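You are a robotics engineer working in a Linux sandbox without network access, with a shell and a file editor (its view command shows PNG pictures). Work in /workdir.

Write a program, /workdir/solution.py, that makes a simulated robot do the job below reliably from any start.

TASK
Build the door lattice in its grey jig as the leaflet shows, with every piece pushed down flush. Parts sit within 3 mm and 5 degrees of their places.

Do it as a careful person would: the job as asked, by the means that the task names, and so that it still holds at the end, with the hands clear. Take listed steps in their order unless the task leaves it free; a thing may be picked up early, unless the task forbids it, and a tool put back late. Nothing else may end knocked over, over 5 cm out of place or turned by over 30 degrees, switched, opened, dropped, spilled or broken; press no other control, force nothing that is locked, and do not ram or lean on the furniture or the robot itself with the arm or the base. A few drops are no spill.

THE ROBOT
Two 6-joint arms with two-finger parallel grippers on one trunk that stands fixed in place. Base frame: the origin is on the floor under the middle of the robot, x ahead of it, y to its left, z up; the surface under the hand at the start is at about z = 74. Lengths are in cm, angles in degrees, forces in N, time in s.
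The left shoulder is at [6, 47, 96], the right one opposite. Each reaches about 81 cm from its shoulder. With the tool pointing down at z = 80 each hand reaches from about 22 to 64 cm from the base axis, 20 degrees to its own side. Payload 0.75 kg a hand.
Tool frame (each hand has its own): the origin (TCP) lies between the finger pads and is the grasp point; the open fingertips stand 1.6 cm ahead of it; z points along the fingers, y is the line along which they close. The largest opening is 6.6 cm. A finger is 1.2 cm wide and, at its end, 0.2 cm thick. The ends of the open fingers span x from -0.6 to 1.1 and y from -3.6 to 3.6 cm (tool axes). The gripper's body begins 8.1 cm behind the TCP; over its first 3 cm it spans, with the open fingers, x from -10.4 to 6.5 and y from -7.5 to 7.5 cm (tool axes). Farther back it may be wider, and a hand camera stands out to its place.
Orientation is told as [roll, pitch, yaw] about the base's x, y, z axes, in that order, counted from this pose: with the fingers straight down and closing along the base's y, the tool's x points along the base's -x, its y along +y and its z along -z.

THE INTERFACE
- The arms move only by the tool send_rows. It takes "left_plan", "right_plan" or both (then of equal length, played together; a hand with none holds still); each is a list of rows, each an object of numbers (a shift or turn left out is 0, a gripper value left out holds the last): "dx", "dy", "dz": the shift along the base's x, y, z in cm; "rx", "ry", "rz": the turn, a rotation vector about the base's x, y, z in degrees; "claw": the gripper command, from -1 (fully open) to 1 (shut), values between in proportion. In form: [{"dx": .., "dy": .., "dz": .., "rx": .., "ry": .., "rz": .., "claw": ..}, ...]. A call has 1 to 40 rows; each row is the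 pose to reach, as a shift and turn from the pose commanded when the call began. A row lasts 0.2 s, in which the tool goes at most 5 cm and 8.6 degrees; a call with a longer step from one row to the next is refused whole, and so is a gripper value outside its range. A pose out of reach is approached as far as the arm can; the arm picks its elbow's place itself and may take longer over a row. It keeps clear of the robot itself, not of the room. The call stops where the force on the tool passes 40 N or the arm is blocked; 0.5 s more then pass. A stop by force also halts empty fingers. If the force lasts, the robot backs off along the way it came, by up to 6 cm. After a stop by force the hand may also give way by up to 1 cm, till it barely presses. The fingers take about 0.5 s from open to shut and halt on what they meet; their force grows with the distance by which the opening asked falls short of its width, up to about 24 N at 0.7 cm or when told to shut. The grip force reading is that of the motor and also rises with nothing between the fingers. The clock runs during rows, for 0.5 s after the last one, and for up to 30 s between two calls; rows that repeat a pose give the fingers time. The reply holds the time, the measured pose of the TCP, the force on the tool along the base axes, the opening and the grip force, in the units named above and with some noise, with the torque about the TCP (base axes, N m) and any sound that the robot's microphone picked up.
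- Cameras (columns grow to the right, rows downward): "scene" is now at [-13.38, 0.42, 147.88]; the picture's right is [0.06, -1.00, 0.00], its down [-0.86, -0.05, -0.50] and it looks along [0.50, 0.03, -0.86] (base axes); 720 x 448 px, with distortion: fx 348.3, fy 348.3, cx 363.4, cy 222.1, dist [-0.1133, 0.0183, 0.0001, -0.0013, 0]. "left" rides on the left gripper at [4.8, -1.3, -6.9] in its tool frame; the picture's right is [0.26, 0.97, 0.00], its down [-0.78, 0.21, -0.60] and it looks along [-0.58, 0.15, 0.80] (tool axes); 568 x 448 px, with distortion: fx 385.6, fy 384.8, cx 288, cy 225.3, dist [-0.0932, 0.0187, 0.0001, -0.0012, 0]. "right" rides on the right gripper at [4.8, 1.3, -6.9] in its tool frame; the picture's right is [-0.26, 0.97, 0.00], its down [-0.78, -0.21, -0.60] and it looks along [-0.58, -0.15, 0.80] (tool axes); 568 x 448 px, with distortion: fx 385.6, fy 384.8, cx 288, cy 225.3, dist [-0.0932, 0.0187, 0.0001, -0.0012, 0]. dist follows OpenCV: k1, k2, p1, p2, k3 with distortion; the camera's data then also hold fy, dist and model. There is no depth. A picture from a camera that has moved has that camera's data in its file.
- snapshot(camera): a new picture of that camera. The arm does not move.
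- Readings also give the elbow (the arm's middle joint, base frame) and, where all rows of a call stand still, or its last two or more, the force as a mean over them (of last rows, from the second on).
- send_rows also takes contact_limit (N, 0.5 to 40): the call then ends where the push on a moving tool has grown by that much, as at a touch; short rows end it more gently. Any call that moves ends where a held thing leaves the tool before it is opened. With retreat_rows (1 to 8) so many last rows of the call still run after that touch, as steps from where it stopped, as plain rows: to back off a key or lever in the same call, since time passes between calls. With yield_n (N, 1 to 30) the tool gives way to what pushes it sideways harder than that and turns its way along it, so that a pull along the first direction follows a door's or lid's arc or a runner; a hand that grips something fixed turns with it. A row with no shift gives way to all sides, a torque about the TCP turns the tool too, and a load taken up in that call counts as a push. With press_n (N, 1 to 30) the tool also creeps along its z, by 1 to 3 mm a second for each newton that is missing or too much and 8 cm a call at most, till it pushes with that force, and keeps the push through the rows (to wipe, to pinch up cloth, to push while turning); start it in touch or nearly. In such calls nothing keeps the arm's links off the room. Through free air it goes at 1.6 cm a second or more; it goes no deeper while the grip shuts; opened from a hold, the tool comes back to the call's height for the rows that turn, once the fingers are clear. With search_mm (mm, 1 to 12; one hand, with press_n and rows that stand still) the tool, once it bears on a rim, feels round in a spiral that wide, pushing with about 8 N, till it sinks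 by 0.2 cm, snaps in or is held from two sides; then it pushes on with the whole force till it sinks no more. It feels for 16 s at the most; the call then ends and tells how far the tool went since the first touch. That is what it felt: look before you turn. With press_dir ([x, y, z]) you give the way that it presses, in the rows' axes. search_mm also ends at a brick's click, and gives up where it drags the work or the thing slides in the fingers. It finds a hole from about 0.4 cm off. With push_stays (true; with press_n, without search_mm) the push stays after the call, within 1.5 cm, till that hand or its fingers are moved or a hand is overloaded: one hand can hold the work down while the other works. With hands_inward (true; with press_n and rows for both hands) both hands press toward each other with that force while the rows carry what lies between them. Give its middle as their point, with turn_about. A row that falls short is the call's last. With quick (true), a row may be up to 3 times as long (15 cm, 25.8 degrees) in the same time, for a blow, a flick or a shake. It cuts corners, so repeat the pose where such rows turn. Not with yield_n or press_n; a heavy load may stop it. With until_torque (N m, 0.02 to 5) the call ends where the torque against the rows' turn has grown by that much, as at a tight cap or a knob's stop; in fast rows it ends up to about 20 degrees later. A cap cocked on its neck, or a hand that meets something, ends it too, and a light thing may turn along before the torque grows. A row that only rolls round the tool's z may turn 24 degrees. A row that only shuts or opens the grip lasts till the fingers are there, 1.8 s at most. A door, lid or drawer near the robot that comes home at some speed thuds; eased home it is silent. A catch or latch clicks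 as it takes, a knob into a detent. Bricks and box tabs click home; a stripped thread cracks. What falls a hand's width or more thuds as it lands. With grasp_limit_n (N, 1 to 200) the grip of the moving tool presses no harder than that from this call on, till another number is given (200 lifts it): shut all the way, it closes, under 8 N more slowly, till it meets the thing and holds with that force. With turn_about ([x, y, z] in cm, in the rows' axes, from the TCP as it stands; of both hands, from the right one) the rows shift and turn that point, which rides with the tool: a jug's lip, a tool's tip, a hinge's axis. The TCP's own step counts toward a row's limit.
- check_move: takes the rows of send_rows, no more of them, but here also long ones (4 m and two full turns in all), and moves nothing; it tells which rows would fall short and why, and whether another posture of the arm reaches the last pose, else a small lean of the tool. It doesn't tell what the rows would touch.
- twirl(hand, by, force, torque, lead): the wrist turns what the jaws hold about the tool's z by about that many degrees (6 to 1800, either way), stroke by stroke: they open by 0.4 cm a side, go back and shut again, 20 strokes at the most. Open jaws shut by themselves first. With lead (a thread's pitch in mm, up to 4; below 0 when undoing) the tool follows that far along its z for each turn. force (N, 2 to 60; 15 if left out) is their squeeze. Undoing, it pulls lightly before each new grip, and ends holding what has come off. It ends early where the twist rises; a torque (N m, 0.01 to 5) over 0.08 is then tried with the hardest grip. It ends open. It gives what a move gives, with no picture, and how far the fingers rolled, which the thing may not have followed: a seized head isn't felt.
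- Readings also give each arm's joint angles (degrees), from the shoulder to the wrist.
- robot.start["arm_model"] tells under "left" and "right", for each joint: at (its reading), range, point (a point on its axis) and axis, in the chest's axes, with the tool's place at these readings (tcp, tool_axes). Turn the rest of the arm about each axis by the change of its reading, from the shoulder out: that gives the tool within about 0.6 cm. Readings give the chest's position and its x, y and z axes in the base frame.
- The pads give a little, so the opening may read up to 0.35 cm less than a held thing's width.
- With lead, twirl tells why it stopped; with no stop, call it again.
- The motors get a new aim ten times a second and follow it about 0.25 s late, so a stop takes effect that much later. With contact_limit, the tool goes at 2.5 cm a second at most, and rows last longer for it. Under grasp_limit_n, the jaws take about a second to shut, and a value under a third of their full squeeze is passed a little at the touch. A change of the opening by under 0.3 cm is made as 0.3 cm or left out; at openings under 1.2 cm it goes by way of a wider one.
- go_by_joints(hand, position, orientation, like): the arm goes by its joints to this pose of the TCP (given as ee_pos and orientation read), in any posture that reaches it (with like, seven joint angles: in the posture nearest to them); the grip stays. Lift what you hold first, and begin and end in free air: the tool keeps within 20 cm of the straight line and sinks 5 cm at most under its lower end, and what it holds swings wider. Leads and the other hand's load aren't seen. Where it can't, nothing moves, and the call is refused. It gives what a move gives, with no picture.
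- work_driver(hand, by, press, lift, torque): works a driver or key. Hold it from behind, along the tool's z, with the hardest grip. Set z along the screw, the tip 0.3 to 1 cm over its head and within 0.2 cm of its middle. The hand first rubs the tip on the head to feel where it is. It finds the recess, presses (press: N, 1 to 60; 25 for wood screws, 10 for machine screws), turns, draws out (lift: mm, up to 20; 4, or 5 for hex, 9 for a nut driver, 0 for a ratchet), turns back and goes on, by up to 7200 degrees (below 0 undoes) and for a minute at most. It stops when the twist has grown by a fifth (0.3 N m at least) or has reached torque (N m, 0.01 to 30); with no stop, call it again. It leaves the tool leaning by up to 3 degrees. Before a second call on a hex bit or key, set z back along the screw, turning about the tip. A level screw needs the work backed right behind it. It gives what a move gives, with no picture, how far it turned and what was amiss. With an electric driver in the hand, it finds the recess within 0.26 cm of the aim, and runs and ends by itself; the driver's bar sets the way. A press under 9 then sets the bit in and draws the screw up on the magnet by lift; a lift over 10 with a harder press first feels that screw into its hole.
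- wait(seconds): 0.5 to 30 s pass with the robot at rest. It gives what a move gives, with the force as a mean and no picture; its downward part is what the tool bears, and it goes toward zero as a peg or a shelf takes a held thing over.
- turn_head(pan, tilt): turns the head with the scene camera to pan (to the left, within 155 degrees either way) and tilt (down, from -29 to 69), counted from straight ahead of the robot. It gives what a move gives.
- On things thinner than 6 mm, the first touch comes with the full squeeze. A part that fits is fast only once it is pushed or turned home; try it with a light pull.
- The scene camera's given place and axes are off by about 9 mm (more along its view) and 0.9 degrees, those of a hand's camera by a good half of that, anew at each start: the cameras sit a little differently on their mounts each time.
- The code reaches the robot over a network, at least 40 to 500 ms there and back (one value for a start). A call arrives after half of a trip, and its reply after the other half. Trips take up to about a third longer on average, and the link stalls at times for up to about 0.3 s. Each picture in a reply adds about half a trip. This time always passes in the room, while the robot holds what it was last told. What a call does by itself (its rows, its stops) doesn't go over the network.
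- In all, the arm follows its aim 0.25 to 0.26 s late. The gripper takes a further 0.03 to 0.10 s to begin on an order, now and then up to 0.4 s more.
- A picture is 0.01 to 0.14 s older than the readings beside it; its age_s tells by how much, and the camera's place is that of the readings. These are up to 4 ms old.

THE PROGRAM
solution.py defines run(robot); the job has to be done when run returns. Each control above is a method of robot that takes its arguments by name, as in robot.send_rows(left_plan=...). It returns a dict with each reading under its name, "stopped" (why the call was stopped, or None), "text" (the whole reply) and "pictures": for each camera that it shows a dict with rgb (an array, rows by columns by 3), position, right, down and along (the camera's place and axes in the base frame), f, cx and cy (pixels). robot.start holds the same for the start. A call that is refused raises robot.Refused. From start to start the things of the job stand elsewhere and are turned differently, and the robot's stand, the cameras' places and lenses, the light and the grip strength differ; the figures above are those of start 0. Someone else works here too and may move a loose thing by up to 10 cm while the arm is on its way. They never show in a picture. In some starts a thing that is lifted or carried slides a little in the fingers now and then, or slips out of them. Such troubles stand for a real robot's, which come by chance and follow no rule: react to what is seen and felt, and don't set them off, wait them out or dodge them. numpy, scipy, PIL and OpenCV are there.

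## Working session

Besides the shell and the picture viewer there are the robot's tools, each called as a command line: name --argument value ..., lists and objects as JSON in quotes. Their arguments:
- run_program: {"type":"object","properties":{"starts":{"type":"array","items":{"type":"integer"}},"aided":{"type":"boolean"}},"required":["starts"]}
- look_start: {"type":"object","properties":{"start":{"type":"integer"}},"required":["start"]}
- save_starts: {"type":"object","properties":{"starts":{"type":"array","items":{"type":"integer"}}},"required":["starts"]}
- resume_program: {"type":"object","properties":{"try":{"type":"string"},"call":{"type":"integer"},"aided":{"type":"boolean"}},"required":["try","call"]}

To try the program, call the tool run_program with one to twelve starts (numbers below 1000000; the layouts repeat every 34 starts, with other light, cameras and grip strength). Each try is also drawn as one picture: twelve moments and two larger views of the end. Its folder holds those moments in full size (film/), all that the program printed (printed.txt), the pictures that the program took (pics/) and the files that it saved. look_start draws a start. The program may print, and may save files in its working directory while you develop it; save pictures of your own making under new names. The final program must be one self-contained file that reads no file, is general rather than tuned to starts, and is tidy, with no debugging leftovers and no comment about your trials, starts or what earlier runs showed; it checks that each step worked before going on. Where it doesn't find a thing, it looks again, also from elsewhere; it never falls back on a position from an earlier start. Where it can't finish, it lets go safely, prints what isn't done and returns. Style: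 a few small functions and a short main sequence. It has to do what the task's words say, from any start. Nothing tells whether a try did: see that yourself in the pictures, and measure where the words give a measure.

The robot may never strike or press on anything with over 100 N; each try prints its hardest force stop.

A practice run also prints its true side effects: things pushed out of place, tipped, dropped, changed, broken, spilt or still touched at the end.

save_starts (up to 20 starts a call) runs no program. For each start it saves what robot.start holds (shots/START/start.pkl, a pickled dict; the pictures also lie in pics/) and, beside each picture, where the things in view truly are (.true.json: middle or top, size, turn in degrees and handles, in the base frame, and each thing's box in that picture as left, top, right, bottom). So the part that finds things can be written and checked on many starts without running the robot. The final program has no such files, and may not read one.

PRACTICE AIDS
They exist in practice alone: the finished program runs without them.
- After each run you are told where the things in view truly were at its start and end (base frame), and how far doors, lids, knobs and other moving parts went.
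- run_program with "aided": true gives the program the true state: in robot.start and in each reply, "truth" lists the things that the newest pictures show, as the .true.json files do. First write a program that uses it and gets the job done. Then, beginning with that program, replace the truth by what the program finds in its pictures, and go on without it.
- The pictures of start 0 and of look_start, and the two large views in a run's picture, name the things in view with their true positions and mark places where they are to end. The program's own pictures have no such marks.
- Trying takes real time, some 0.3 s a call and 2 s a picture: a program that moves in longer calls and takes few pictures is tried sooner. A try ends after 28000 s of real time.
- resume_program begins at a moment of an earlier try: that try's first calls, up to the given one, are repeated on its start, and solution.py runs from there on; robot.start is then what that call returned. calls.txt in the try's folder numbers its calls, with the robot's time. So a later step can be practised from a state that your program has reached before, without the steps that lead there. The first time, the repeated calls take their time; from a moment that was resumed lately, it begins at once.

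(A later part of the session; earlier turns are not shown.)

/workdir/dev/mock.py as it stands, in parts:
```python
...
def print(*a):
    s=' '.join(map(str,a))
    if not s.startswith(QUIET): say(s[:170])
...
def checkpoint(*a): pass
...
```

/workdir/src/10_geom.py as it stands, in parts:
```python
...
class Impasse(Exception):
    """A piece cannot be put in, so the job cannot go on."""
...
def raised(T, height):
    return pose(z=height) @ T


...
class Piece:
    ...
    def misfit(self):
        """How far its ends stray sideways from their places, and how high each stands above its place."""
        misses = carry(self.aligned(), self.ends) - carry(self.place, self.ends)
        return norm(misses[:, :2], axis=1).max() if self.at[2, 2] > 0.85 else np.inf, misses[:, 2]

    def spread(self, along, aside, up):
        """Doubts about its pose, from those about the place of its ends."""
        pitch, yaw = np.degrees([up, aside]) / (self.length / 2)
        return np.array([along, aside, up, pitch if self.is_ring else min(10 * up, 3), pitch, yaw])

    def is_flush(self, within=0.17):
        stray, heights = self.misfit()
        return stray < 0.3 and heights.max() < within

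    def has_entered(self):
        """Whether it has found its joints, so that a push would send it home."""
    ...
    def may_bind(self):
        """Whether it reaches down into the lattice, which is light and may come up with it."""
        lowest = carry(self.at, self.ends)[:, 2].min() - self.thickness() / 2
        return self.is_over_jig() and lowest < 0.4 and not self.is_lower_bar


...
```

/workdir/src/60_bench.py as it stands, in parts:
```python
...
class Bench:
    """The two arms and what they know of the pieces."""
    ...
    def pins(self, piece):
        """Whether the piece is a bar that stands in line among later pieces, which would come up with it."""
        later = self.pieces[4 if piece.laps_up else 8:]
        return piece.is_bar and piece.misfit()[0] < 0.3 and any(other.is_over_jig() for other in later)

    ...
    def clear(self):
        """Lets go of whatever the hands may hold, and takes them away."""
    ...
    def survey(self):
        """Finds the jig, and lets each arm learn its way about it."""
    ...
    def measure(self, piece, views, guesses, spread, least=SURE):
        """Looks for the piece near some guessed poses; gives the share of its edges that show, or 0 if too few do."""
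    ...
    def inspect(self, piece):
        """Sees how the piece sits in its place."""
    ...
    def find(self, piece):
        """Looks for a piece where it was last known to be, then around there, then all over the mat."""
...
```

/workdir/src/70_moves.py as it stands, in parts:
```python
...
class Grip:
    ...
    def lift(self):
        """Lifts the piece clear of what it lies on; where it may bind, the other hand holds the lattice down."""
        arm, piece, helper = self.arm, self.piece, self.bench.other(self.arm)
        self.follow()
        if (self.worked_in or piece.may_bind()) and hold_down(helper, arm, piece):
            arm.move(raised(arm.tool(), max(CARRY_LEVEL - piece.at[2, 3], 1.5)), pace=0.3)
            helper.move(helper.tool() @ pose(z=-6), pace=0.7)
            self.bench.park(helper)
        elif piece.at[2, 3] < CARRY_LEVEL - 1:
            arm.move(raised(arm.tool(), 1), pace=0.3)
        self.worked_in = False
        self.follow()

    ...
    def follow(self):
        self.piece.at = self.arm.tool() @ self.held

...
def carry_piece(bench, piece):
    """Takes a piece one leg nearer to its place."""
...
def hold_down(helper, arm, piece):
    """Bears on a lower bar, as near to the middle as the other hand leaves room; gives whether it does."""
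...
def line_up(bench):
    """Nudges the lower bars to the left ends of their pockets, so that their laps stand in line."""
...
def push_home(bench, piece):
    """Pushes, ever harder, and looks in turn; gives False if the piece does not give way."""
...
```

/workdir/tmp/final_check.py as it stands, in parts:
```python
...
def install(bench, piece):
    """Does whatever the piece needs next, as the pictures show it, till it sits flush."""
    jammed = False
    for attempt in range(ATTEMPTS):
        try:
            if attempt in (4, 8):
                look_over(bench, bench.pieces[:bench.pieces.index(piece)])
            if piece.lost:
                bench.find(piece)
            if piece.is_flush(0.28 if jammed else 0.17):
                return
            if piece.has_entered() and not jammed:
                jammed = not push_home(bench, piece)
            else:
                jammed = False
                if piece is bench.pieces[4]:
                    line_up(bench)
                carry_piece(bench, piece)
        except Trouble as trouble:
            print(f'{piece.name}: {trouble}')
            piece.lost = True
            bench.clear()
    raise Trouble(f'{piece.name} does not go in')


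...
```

```bash
cd /workdir && cat > src/80_main.py <<'EOF'


# ------------------------------------------------------------------------------------ the job

ATTEMPTS = 12


def mend(bench, piece):
    """Pushes a piece down again if it has risen, and puts it back if it has gone; gives whether it had to."""
    print('RISEN', piece.name, piece.misfit())  # DEBUG
    bench.inspect(piece)
    for turn in range(3):
        if piece.lost:
            bench.find(piece)
        if piece.is_flush():
            return turn > 0
        if not (piece.has_entered() or bench.pins(piece)):
            install(bench, piece)
        elif not push_home(bench, piece):
            break
    return True


def look_over(bench, pieces):
    """Looks over pieces that were put in, and sees to those that no longer show flush; gives whether all were."""
    def shows_flush(piece):
        guesses = [piece.at, raised(piece.at, 0.45)]
        return bench.measure(piece, views, guesses, piece.spread(0.05, 0.05, 0.2), 0.55) and piece.is_flush(0.2)

    try:
        views = bench.views(bench.pieces[0], np.zeros(3), 38)
        doubtful = [piece for piece in pieces if not shows_flush(piece)]
        return sum(mend(bench, piece) for piece in doubtful) == 0
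    except Trouble as trouble:
        print(f'Looking over: {trouble}')
        bench.clear()
        return False


def install(bench, piece):
    """Does whatever the piece needs next, as the pictures show it, till it sits flush."""
    earlier, jammed = bench.pieces[:bench.pieces.index(piece)], False
    for _ in range(ATTEMPTS):
        try:
            if piece.lost:
                bench.find(piece)
            if piece.is_flush(0.28 if jammed else 0.17):
                return
            if piece.has_entered() and not jammed:
                jammed = not push_home(bench, piece)
                continue
            if piece.fumbled and earlier and not piece.may_bind():
                look_over(bench, earlier)
            if piece is bench.pieces[4]:
                line_up(bench)
            jammed = piece.fumbled = False
            carry_piece(bench, piece)
        except Trouble as trouble:
            print(f'{piece.name}: {trouble}')
            piece.lost = piece.fumbled = True
            bench.clear()
    raise Impasse(f'{piece.name} does not go in')


def build(bench):
    try:
        for piece in bench.pieces:
            install(bench, piece)
            checkpoint(piece.name + ' done', bench)  # DEBUG
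        for _ in range(3):
            if look_over(bench, bench.pieces):
                break
    finally:
        bench.clear()


def run(robot):
    bench = Bench(robot)
    try:
        bench.survey()
        build(bench)
    except (Trouble, Impasse) as trouble:
        print(f'Stopped: {trouble}.')
    left = [piece.name for piece in bench.pieces if piece.lost or not piece.is_flush(0.28)]
    print(f'Not flush in the jig: {", ".join(left)}.' if left else 'All pieces sit flush in the jig.')
EOF
cat dev/e12.py; cat dev/mock.py | head -60; ls dev
```

```text
def main(robot):
    job(robot)
    say(DBG[-1], 'calls', Spy.n, 'stops', sum('STOP' in l or 'SAYS' in l for l in DBG), [l for l in DBG if l.startswith(('RISEN', 'Stopped')) or ': ' in l[:10]])
# a crude stand-in for the robot, to shake out errors in the code: mock.py [drop call] [drop mode]
import sys,pickle,time,os
os.chdir('/workdir/tmp'); QUIET=('      ','    look')
exec(compile(open('/workdir/solution.py').read(),'solution.py','exec'))
def print(*a):
    s=' '.join(map(str,a))
    if not s.startswith(QUIET): say(s[:170])
L=pickle.load(open('/workdir/runs/013_start0/log.pkl','rb')); ST=L[3]; SCENE=[l for l in L[0] if l['cam']=='scene'][0]['pic']; del L
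JIG=pose(56.3,-3,76.1); rng=np.random.default_rng(1)
EVENTS=eval(sys.argv[1]) if len(sys.argv)>1 else {}
class Robot:
    class Refused(Exception): pass
    def __init__(s):
        s.start=ST; s.a={k:Arm(s,k) for k in ('left','right')}; s.P=kit(); s.held={}; s.lifts=0; s.timer=None
        for a in s.a.values(): a.jig=JIG; a.cmd=a.read_tool(a.q); a.want=6.6
        for p,(x,y,r) in zip(s.P[16:],((19.5,-30,10),(3.8,-34.8,30),(-6.2,-36.9,50),(-20,-29,70))): p.at=pose(x,y,-1.3,rz=r)
        if STATE:
            for p,d in zip(s.P,pickle.loads(zlib.decompress(base64.b64decode(STATE)))['pieces']):
                if not d.get('lost'): p.at=d['at']
        for p in s.P[:EVENTS.get('skip',0)]: p.at=p.place
    def reply(s,stopped=None):
        r=dict(stopped=stopped,text='')
        for k,a in s.a.items():
            T=a.read_tool(a.q); r[k+'_ee_pos']=T[:3,3].tolist(); r[k+'_orientation']=Rotation.from_matrix((T@DOWN)[:3,:3]).as_euler('xyz',degrees=True).tolist()
            r[k+'_grip_width']=a.opening; r[k+'_joint angles']=[0]*7
        return r
    def follow(s,a):
        aim=joint_angles(pose(*-a.shoulder)@a.cmd); d,f=droop_and_friction(a.q); before=a.tip(); a.q=np.clip(a.q,aim+d-f,aim+d+f)
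        if a.side in s.held: p,H=s.held[a.side]; p.at=a.tool()@H
        elif a.want<0.1 or abs(a.want-4.2)<.01:
            for p in s.P:
                t=carry(inv(p.at)@a.tool(),TIP+[.48*(a.tool()[2,2]>-.99),0,0])
                if t[2]<0.8 and before[2]>p.at[2,3]+0.3 and abs(t[0])<p.length/2 and abs(t[1])<p.width/2+.3 and p.has_entered(): p.at=p.place
    def land(s,p):
        st,h=p.misfit()
        if st<0.35: p.at=raised(p.place,0 if p.is_bar and p.laps_up else 1.1); return
        x,y=p.at[:2,3]; ground=0.7 if max(abs(x),abs(y))<13 else -1.4 if any(a<x<b and c<y<d for a,b,c,d in TRAYS) else TABLE
        yaw=heading(p.at[:2,0]); roll=90*np.round(heading((p.at[2,2],p.at[2,1]))/90)
        p.at=pose(x,y,ground+(p.width if roll%180 else HEIGHT)/2,rz=yaw)@pose(rx=roll)
    def claw(s,a,want):
        a.want=want
        if a.side in s.held:
            if want>a.opening+0.2:
                p=s.held.pop(a.side)[0]; a.opening=want
                if not any(q is p for q,_ in s.held.values()): s.land(p)
            return
        for p in s.P if want<0.1 and a.opening>0.3 else ():
            pts=np.c_[np.linspace(-a.opening/2,a.opening/2,133)]*[0,1,0]+[.34,0,1.2]; loc=carry(inv(p.at)@a.tool(),pts)
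            ins=np.any([(loc@n.T-o<=0).all(1) for n,o in p.shape.planes],0)
            if ins.any():
                y=pts[ins,1]; H=pose(y=-(y.max()+y.min())/2)@inv(a.tool())@p.at; a.opening=np.ptp(y)-0.05; s.held[a.side]=p,H; s.lifts+=1
                s.timer=EVENTS.get(s.lifts) and [12,EVENTS[s.lifts]]; return
        a.opening=want
    def send_rows(s,left_plan=None,right_plan=None,**kw):
        for k,plan in (('left',left_plan),('right',right_plan)):
            a=s.a[k]; c0=a.cmd; last=c0; assert plan is None or 0<len(plan)<=40
            for row in plan or ():
                a.cmd=changed(c0,np.array([row.get(n,0) for n in ROW_KEYS])); d=change(last,a.cmd); last=a.cmd
                assert norm(d[:3])<=5 and norm(d[3:])<=8.6,d
                s.follow(a)
a10.py
a11.py
a12.py
a13.py
a14.py
a5.py
a6.py
a7.py
a8.py
a9.py
an1.py
an2.py
an3.py
an4.py
b5.py
base0.py
base1.py
c1.py
c2.py
c3.py
c4.py
cam.py
e1.py
e10.py
e11.py
e12.py
e13.py
e14.py
e15.py
e16.py
e17.py
e18.py
e19.py
e2.py
e20.py
e21.py
e3.py
e4.py
e5.py
e6.py
e7.py
e8.py
e9.py
edge.py
ends.py
f1.py
f2.py
final.py
fit1.py
fit2.py
fit3.py
fit4.py
fit5.py
fr.py
fr2.py
fr3.py
g1.py
g2.py
g3.py
hook.py
j1.py
j2.py
k1.py
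k10.py
k2.py
k3.py
k4.py
k5.py
k6.py
k7.py
k8.py
k9.py
kin.py
m1.py
m2.py
mk.py
mk.sh
mock.py
mont.py
off.py
p1.py
p2.py
pp.sh
r1.py
s2.py
seen.py
seq.py
showlog.py
t1.py
t10.py
t11.py
t12.py
t13.py
t14.py
t15.py
t16.py
t17.py
t18.py
t19.py
t2.py
t3.py
t4.py
t5.py
t6.py
t7.py
t8.py
t9.py
util.py
v1.py
v2.py
v3.py
v4.py
v5.py
v6.py
v7.py
z2.py
zoom.py
```

```bash
cd /workdir && python3 - <<'EOF'
def sub(f,a,b):
    s=open(f).read(); assert s.count(a)==1,(f,a,s.count(a)); open(f,'w').write(s.replace(a,b))
G,H,B,M,N='src/10_geom.py','src/50_holds.py','src/60_bench.py','src/70_moves.py','src/80_main.py'
sub(N,'''    earlier, jammed = bench.pieces[:bench.pieces.index(piece)], False
''','''    jammed = False
''')
sub(N,'''            if piece.fumbled and earlier and not piece.may_bind():
                look_over(bench, earlier)
            if piece is bench.pieces[4]:
                line_up(bench)
            jammed = piece.fumbled = False
''','''            if piece.fumbled and not piece.may_bind():
                look_over(bench, bench.pieces[:bench.pieces.index(piece)])
            if piece is bench.pieces[4]:
                line_up(bench)
            jammed = piece.fumbled = False
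''')
sub(M,'''        self.follow()
        if (self.worked_in or piece.may_bind()) and hold_down(helper, arm, piece):
''','''        self.follow()
        binds = self.worked_in or piece.may_bind()
        piece.fumbled |= binds
        if binds and hold_down(helper, arm, piece):
''')
EOF
grep -n "Trouble\|GAVE" dev/base*.py dev/hook.py dev/mk.py | head; python3 dev/mk.py dev/e12.py && python3 dev/final.py tmp/final_check.py && (time timeout 560 python3 dev/mock.py "{'skip':12, 2:'side'}" | tail -30)
```

```text
1761 lines; over 120: []
long functions [('cast', 24), ('carry_piece', 28), ('install', 23), ('__init__', 25)]
strip 5 right (0, 1.0, 0.0, 180, 10) [-20.    0.   -1.3] 8.4
    measure strip 5 1.0 [-0.01 -0.    0.   -0.01  0.01  0.01] [  4.29 -17.6   -1.    -0.01   0.01   0.01]
    sight strip 5 1.0 [-0.01  0.   -0.    0.01 -0.06 -0.01] [-20.     0.01   3.     0.06   0.04 -90.  ]
strip 5 left (0, 2.7, 0.0, 180, 30) [ 6.6  6.6 -0.1] 3.9
    measure strip 5 1.0 [ 0.01 -0.   -0.   -0.    0.02 -0.01] [-20.    -0.01  -1.3    0.01   0.02 -90.01]
MOCK side strip 5Traceback (most recent call last):
  File "/workdir/dev/mock.py", line 97, in <module>
    build(b); b.clear()
    ~~~~~^^^
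  File "solution.py", line 1770, in build
  File "solution.py", line 1759, in install
  File "solution.py", line 1545, in carry_piece
  File "solution.py", line 1477, in insert
  File "solution.py", line 1311, in bring
  File "solution.py", line 785, in move
  File "solution.py", line 712, in send
  File "solution.py", line 695, in order
  File "solution.py", line 1799, in call
  File "/workdir/dev/mock.py", line 72, in send_rows
    del s.held[k]; a.opening=0; p.at=pose(*mode[:2],0,rz=mode[2])@pose(rx=mode[3]); s.land(p); a.cmd=a.read_tool(a.q); return s.reply('left the tool')
                                     ~~~~^^^^^^^^^^^^^^^^^^^^^^^^
  File "solution.py", line 35, in pose
    st,h=p.misfit()
    
TypeError: ufunc 'radians' not supported for the input types, and the inputs could not be safely coerced to any supported types according to the casting rule ''safe''

real	0m4.523s
user	0m6.720s
sys	0m0.252s
```

```bash
cd /workdir && sed -n 60,100p dev/mock.py; (time timeout 560 python3 dev/mock.py "{'skip':12, 2:(-17,6,30,0)}" | cut -c1-110 | grep -v "measure\|sight" | head -50)
```

```text
                s.follow(a)
                o=s.a['left' if k=='right' else 'right']
                A,B=[carry(x.tool(),[(0,y,z) for y,z in ((0,1),(0,-5),(5,-10),(-5,-10),(0,-15),(0,-22))]) for x in (a,o)]
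                gap=norm(A[:,None]-B[None],axis=2).min()
                if gap<9 and len(s.held)<2: print('CLOSE',round(gap,1),Spy.n)
                if 'claw' in row: s.claw(a,(1-row['claw'])/2*6.6)
                if s.timer and k in s.held:
                    s.timer[0]-=1
                    if s.timer[0]==0:
                        mode=s.timer[1]; p,H=s.held[k]; s.timer=None; print('MOCK',mode,p.name)
                        if mode=='slide': s.held[k]=p,pose(.3,0,.2,0,6,0)@H
                        else:
                            del s.held[k]; a.opening=0; p.at=pose(*mode[:2],0,rz=mode[2])@pose(rx=mode[3]); s.land(p); a.cmd=a.read_tool(a.q); return s.reply('left the tool')
        return s.reply()
    def go_by_joints(s,hand,position,orientation,like=None):
        a=s.a[hand]; a.cmd=frame(Rotation.from_euler('xyz',orientation,degrees=True).as_matrix(),position)@DOWN
        a.q=joint_angles(pose(*-a.shoulder)@a.cmd); s.follow(a); return s.reply()
    def turn_head(s,pan,tilt): return s.reply()
    def snapshot(s,camera):
        pic=dict(SCENE if camera=='scene' else ST['pictures'][camera]); v=View(pic); th=BENCH+[(p.shape,p.at) for p in s.P]
        if camera=='scene': at=inv(JIG)@v.read
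        else:
            a=s.a[camera]; at=a.tool()@a.given_camera; R=JIG@at
            pic.update(position=R[:3,3],right=R[:3,0],down=R[:3,1],along=R[:3,2])
            for b in s.a.values(): th+=fingers(b.tool(),b.opening,FINGERS)
        key=(camera,); 
        if key not in RAYS: RAYS[key]=v.rays(1)
        pic['rgb']=cast(th,at,RAYS[key])[1].reshape(v.rgb.shape).clip(0,255).astype(np.uint8)
        return dict(s.reply(),pictures={camera:pic})
RAYS={}; FINGERS=Shape('robot',finger_blocks())
def keep(*a): LOG.clear()
def checkpoint(*a): pass
r=Robot(); t=time.time(); spy=Spy(r); b=Bench(spy)
for p in b.pieces[:EVENTS.get('skip',0)]: p.at=p.place; p.lost=False
if EVENTS.get('survey'): b.survey()
else:
    for a in b.arms: a.jig=JIG; a.jump(hand_pose((-20,36*a.sign,18),-20*a.sign))
build(b); b.clear()
print('calls',Spy.n,'time',time.time()-t,[p.name for p in r.P if not p.is_flush()])
strip 5 right (0, 1.0, 0.0, 180, 10) [-20.    0.   -1.3] 8.4
strip 5 left (0, 2.7, 0.0, 180, 30) [ 6.6  6.6 -0.1] 3.9
MOCK (-17, 6, 30, 0) strip 5
   STOP 30 left the tool
strip 5: the left arm was stopped
    seek strip 5 -20.0 -0.0 0.88 [-17.04   6.2   -1.1   -1.87   3.7   34.15]
    seek strip 5 -17.0 6.2 0.97 [-16.96   6.15  -0.99  -0.04   1.15  32.59]
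strip 5 left (0, 1.4, 0.0, 180, 34) [ 6.6  6.6 -0.1] 4.1
   push strip 5 left [0.  0.  0.8] [-11.51 -42.97 -28.5 ] 26
strip 6 right (0, 1.0, 0.0, 180, 25) [ 6.6 -6.6 -0.1] 2.6
   push strip 6 right [0.  0.  0.8] [  7.85 -29.31  29.31] 26
strip 7 right (0, 1.0, 0.0, 180, 20) [-6.6  6.6 -0.1] 2.1
   push strip 7 left [0.  0.  0.8] [ -2.62  -9.77 -29.92] 26
strip 8 right (0, 1.0, 0.0, 180, 0) [-6.6 -6.6 -0.1] 1.6
   push strip 8 right [0.  0.  0.8] [0. 0. 0.] 26
ring 1 right (0, 0, 0, 90, 41) [ 6.6  0.  -0.1] 4.5
ring 1 right (0, 0, 0, -90, 41) [ 6.6  0.  -0.1] 4.3
ring 1 right (0, 0, 0, -90, 44) [ 6.6  0.  -0.1] 4.4
ring 1 right (0, 0, 0, 90, 44) [ 6.6  0.  -0.1] 4.4
ring 1 right (0, 0.0, -0.7, 90, 38) [ 6.6  0.  -0.1] 4.5
ring 1 right (0, 0.0, 0.7, -90, 38) [ 6.6  0.  -0.1] 4.5
ring 1 right (0, 0, 0, 90, 41) [ 6.6  0.  -0.1] 4.6
ring 1 right (0, 0, 0, -90, 41) [ 6.6  0.  -0.1] 4.6
ring 1 right (0, 0.0, -0.7, 90, 41) [ 6.6  0.  -0.1] 4.6
ring 1 right (0, 0.0, 0.7, -90, 41) [ 6.6  0.  -0.1] 4.6
ring 1 right (0, 0, 0, -90, 44) [ 6.6  0.  -0.1] 4.7
ring 1 right (0, 0, 0, 90, 44) [ 6.6  0.  -0.1] 4.7Traceback (most recent call last):
  File "/workdir/dev/mock.py", line 97, in <module>
    build(b); b.clear()
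    ~~~~~^^^
  File "solution.py", line 1770, in build
  File "solution.py", line 1764, in install
Impasse: ring 1 does not go in

real	2m7.888s
user	3m26.780s
sys	0m4.540s
```

```bash
cd /workdir && sed -n '1785,1900p' solution.py; cat dev/mk.py
```

```text
        print(f'Stopped: {trouble}.')
    left = [piece.name for piece in bench.pieces if piece.lost or not piece.is_flush(0.28)]
    print(f'Not flush in the jig: {", ".join(left)}.' if left else 'All pieces sit flush in the jig.')


import pickle, time, base64, zlib
LOG, MOV, KEEP, SEEN, POINTS = [], [], {}, [], {}
say, DBG = print, []
def print(*a): DBG.append(' '.join(map(str, a)))
class Spy:
    n = 0
    def __init__(s, robot): s.robot, s.start, s.Refused = robot, robot.start, robot.Refused
    def __getattr__(s, name):
        def call(**kw):
            r = getattr(s.robot, name)(**kw); Spy.n += 1
            if name == 'snapshot': pic = r['pictures'][kw['camera']]; LOG.append(dict(cam=kw['camera'], pic={k: v for k, v in pic.items() if k != 'rgb'}, n=Spy.n, key=pic['rgb'][::40, ::40].tobytes()))
            else: MOV.append(dict(name=name, n=Spy.n, r={k: v for k, v in r.items() if k.endswith(('pos', 'force', 'width', 'clock'))}))
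            if r.get('stopped'): print('   STOP', Spy.n, r['stopped'])
            t = r.get('text', '')
            for line in t.split('\n'):
                if line.strip() and not line.strip().startswith(('left_', 'right_', 'left joints', 'right joints', 'stopped in', 'stops so far', 'clock', 'chest', 'head')) and name != 'snapshot': print('   SAYS', Spy.n, line[:200])
            return r
        return call
np.set_printoptions(precision=2, suppress=True, linewidth=220)
def flat(things): return [(vars(s), at) for s, at in things]
def keep(name, views, things):
    print('      #', len(SEEN), 'call', Spy.n)
    SEEN.append(dict(name=name, n=Spy.n, things=flat(things), views=[dict(i=[k for k, l in enumerate(LOG) if l['key'] == v.rgb[::40, ::40].tobytes()][-1], at=v.at, shades=flat(v.shades)) for v in views]))
def checkpoint(name, bench, grip=None):
    while name in POINTS: name += '+'
    POINTS[name] = pickle.dumps(dict(n=Spy.n, grip=grip and dict(piece=bench.pieces.index(grip.piece), arm=bench.arms.index(grip.arm), hold=vars(grip.hold), goal=grip.goal, held=grip.held), arms=[{k: v for k, v in vars(a).items() if k != 'robot'} for a in bench.arms],
                                     pieces=[dict(at=p.at, lost=p.lost) for p in bench.pieces]))
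    print('POINT', name, Spy.n)
def restore(robot):
    if STATE is None: return None
    S = pickle.loads(zlib.decompress(base64.b64decode(min(STATE, key=lambda s: norm(np.r_[robot.start['left_ee_pos'], robot.start['right_ee_pos']] - s[0]))[1]))); Spy.n = S['n']
    b = Bench.__new__(Bench); b.robot = robot; b.arms = []; b.pieces = []
    for d in S['arms']:
        a = Arm.__new__(Arm); a.strain = np.zeros(6); a.stopped = False; a.highest = np.array(HIGHEST_AIM); a.posture = list(robot.start[d['side'] + '_joint angles']); vars(a).update(d); a.robot = robot; b.arms.append(a)
    b.pieces = kit()
    for p, d in zip(b.pieces, S['pieces']): p.at = d['at']; p.lost = d.get('lost', False)
    if S.get('grip'):
        d = S['grip']; h = Hold.__new__(Hold); vars(h).update(d['hold'])
        b.grip = Grip(b, b.pieces[d['piece']], Leg(0, b.arms[d['arm']], h, np.eye(4), d['goal'])); b.grip.held = d['held']
    return b
job = run
def run(robot):
    try: main(Spy(robot))
    except Exception:
        import traceback; print('CRASH', traceback.format_exc()); say(DBG[-1][-900:])
    finally: open('dbg.txt', 'w').write('\n'.join(DBG)); pickle.dump((LOG, MOV, KEEP, robot.start, SEEN, POINTS), open('log.pkl', 'wb'))
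STATE = None
def main(robot):
    job(robot)
    say(DBG[-1], 'calls', Spy.n, 'stops', sum('STOP' in l or 'SAYS' in l for l in DBG), [l for l in DBG if l.startswith(('RISEN', 'Stopped')) or ': ' in l[:10]])
# mk.py experiment [run point]
import sys,glob,pickle,base64,zlib,py_compile
state=None
for run,point in zip(sys.argv[2::2],sys.argv[3::2]):
    L=pickle.load(open('/workdir/runs/'+run+'/log.pkl','rb')); raw=L[5][point]; n=pickle.loads(raw)['n']
    r=[m for m in L[1] if m['n']<=n][-1]['r']
    state=(state or [])+[(r['left_ee_pos']+r['right_ee_pos'],base64.b64encode(zlib.compress(raw)).decode())]; print('resume',run,'call',n)
s=''.join(open(f).read() for f in sorted(glob.glob('/workdir/src/[1-8]*.py')))+open('/workdir/dev/hook.py').read()+f'STATE = {state!r}\n'+open(sys.argv[1]).read()
open('/workdir/solution.py','w').write(s); py_compile.compile('/workdir/solution.py',doraise=True)
```

run_program --starts '[172,147,173,174,175,176,177]'

```text
start 172: the program ran to its end; ended at 2247 s after 1278 calls; force stops 0; side effects: none; picture: runs/063_start172/film.png
truly, at the start (base frame, cm): 
truly, at the end (base frame, cm): 
Not flush in the jig: bar 8, strip 1, strip 2, strip 3, strip 4, strip 5, strip 6, strip 7, strip 8, ring 1, ring 2, ring 3, ring 4. calls 1278 stops 1 ['bar 8: the left arm was stopped', 'bar 8: bar 8 is nowhere to be seen', 'bar 8: no hand reaches bar 8', 'bar 8: bar 8 is nowhere to be seen', 'bar 8: bar 8 is nowhere to be seen', 'bar 8: bar 8 is nowhere to be seen', 'bar 8: bar 8 is nowhere to be seen', 'bar 8: bar 8 is nowhere to be seen', 'bar 8: bar 8 is nowhere to be seen', 'bar 8: bar 8 is nowhere to be seen', 'bar 8: no hand reaches bar 8', 'bar 8: no hand reaches bar 8', 'Stopped: bar 8 does not go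 in.']

start 147: the program ran to its end; ended at 3526 s after 1821 calls; force stops 0; side effects: none; picture: runs/063_start147/film.png
truly, at the start (base frame, cm): 
truly, at the end (base frame, cm): frame bar middle [66.5, -3.0, 76.0], turned -90.0 degrees; lattice strip middle [59.6, -3.0, 76.0], turned -90.0 degrees; lattice strip middle [53.0, -3.0, 76.0], turned -90.0 degrees; frame bar middle [46.1, -3.0, 76.0], turned -90.0 degrees; frame bar middle [56.3, 7.2, 76.1], turned 0.0 degrees; lattice strip middle [56.3, 0.3, 76.0], turned 0.0 degrees; lattice strip middle [56.3, -6.3, 76.0], turned -180.0 degrees; frame bar middle [56.3, -13.2, 76.0], turned -180.0 degrees; diagonal brace middle [62.9, 3.6, 76.0], turned 45.0 degrees; diagonal brace middle [62.9, 3.6, 76.0], turned 135.0 degrees; diagonal brace middle [62.9, -9.6, 76.0], turned -45.0 degrees; diagonal brace middle [62.9, -9.6, 76.0], turned 45.0 degrees; diagonal brace middle [49.7, 3.6, 76.0], turned 135.0 degrees; diagonal brace middle [49.7, 3.6, 76.0], turned 46.0 degrees; diagonal brace middle [49.7, -9.6, 76.0], turned 45.0 degrees; diagonal brace middle [49.7, -9.6, 76.0], turned -45.0 degrees
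All pieces sit flush in the jig. calls 1821 stops 2 ['bar 1: the left arm was stopped', 'ring 3: the right arm was stopped', 'RISEN strip 6 (np.float64(0.02405189227054593), array([0.09, 0.22]))']

start 173: the program ran to its end; ended at 2559 s after 1498 calls; force stops 1, the hardest at 40 N; side effects: none; picture: runs/063_start173/film.png
truly, at the start (base frame, cm): 
truly, at the end (base frame, cm): frame bar middle [66.5, -3.0, 76.0], turned -90.0 degrees; lattice strip middle [59.6, -3.0, 76.0], turned -90.0 degrees; lattice strip middle [53.0, -3.0, 76.0], turned -90.0 degrees; frame bar middle [46.1, -3.0, 76.0], turned -90.0 degrees; frame bar middle [56.3, 7.2, 76.0], turned 0.0 degrees; lattice strip middle [56.3, 0.3, 76.0], turned 0.0 degrees; lattice strip middle [56.3, -6.3, 76.0], turned -180.0 degrees; frame bar middle [56.3, -13.2, 76.0], turned 180.0 degrees; diagonal brace middle [62.9, 3.6, 76.0], turned 45.0 degrees; diagonal brace middle [62.9, 3.6, 76.0], turned 134.0 degrees; diagonal brace middle [62.9, -9.6, 76.0], turned -45.0 degrees; diagonal brace middle [62.9, -9.6, 76.0], turned 44.0 degrees; diagonal brace middle [49.7, 3.6, 76.0], turned 134.0 degrees; diagonal brace middle [49.7, 3.6, 76.0], turned 45.0 degrees; diagonal brace middle [49.7, -9.6, 76.0], turned 45.0 degrees; diagonal brace middle [49.7, -9.6, 76.0], turned -45.0 degrees
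All pieces sit flush in the jig. calls 1498 stops 1 ['bar 8: the right arm was stopped']

start 174: the program ran to its end; ended at 2713 s after 1467 calls; force stops 0; side effects: none; picture: runs/063_start174/film.png
truly, at the start (base frame, cm): 
truly, at the end (base frame, cm): frame bar middle [66.5, -3.0, 76.0], turned -90.0 degrees; lattice strip middle [59.6, -3.0, 76.0], turned -90.0 degrees; lattice strip middle [53.0, -3.0, 76.0], turned -90.0 degrees; frame bar middle [46.1, -3.0, 76.0], turned -90.0 degrees; frame bar middle [56.3, 7.2, 76.0], turned 0.0 degrees; lattice strip middle [56.3, 0.3, 76.0], turned 0.0 degrees; lattice strip middle [56.3, -6.3, 76.0], turned -180.0 degrees; frame bar middle [56.3, -13.2, 76.1], turned 180.0 degrees; diagonal brace middle [62.9, 3.6, 76.0], turned 45.0 degrees; diagonal brace middle [62.9, 3.6, 76.1], turned 135.0 degrees; diagonal brace middle [62.9, -9.6, 76.0], turned -45.0 degrees; diagonal brace middle [62.9, -9.6, 76.0], turned 45.0 degrees; diagonal brace middle [49.7, 3.6, 76.0], turned 135.0 degrees; diagonal brace middle [49.7, 3.6, 76.0], turned 45.0 degrees; diagonal brace middle [49.7, -9.6, 76.0], turned 45.0 degrees; diagonal brace middle [49.7, -9.6, 76.0], turned -45.0 degrees
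All pieces sit flush in the jig. calls 1467 stops 0 ['RISEN strip 8 (np.float64(0.03610154687963819), array([0.08, 0.36]))', 'RISEN strip 5 (np.float64(0.052799778085228545), array([0.16, 0.21]))']

start 175: the program ran to its end; ended at 2491 s after 1321 calls; force stops 0; side effects: none; picture: runs/063_start175/film.png
truly, at the start (base frame, cm): 
truly, at the end (base frame, cm): 
Not flush in the jig: strip 2, strip 6, strip 7, strip 8, ring 1, ring 2, ring 3, ring 4. calls 1321 stops 3 ['RISEN strip 2 (np.float64(0.0), array([0.02, 0.02]))', 'strip 2: the right arm was stopped', 'strip 2: the right arm was stopped', 'strip 2: the right arm was stopped', 'Stopped: strip 2 does not go in.']

start 176: the program ran to its end; ended at 3183 s after 1833 calls; force stops 2, the hardest at 52 N; side effects: none; picture: runs/063_start176/film.png
truly, at the start (base frame, cm): 
truly, at the end (base frame, cm): 
Not flush in the jig: bar 1, bar 2, bar 3, bar 5, bar 6, bar 7, strip 1, strip 3, strip 5, strip 6, strip 7, strip 8, ring 1, ring 2, ring 3, ring 4. calls 1833 stops 5 ['bar 5: the left arm was stopped', 'RISEN bar 7 (np.float64(0.010612926593245394), array([0.03, 0.26]))', 'RISEN bar 6 (np.float64(0.007121297608037696), array([ 0.3 , -0.02]))', 'RISEN strip 2 (np.float64(0.05423936042030543), array([0.25, 0.06]))', 'RISEN strip 5 (np.float64(0.03397861036086947), array([0.29, 0.15]))', 'strip 6: the right arm was stopped', 'RISEN bar 1 (np.float64(0.024199542172366476), array([0.04, 0.01]))', 'bar 1: the right arm was stopped', 'bar 1: bar 1 is not in the fingers', 'Stopped: bar 1 does not go in.']

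start 177: the program ran to its end; ended at 3392 s after 1609 calls; force stops 0; side effects: none; picture: runs/063_start177/film.png
truly, at the start (base frame, cm): 
truly, at the end (base frame, cm): frame bar middle [66.5, -3.0, 76.0], turned -90.0 degrees; lattice strip middle [59.6, -3.0, 76.0], turned -90.0 degrees; lattice strip middle [53.0, -3.0, 76.0], turned -90.0 degrees; frame bar middle [46.1, -3.0, 76.0], turned -90.0 degrees; frame bar middle [56.3, 7.2, 76.1], turned 0.0 degrees; lattice strip middle [56.3, 0.3, 76.1], turned 0.0 degrees; lattice strip middle [56.3, -6.3, 76.0], turned -180.0 degrees; frame bar middle [56.3, -13.2, 76.0], turned 180.0 degrees; diagonal brace middle [62.9, 3.6, 76.0], turned 45.0 degrees; diagonal brace middle [62.9, 3.6, 76.0], turned 134.0 degrees; diagonal brace middle [62.8, -9.6, 76.0], turned -45.0 degrees; diagonal brace middle [62.8, -9.6, 76.1], turned 46.0 degrees; diagonal brace middle [49.7, 3.6, 76.1], turned 135.0 degrees; diagonal brace middle [49.7, 3.6, 76.1], turned 45.0 degrees; diagonal brace middle [49.7, -9.6, 76.0], turned 45.0 degrees; diagonal brace middle [49.7, -9.6, 76.0], turned -45.0 degrees
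All pieces sit flush in the jig. calls 1609 stops 0 ['RISEN bar 8 (np.float64(0.04372014997714168), array([0.03, 0.35]))']
```

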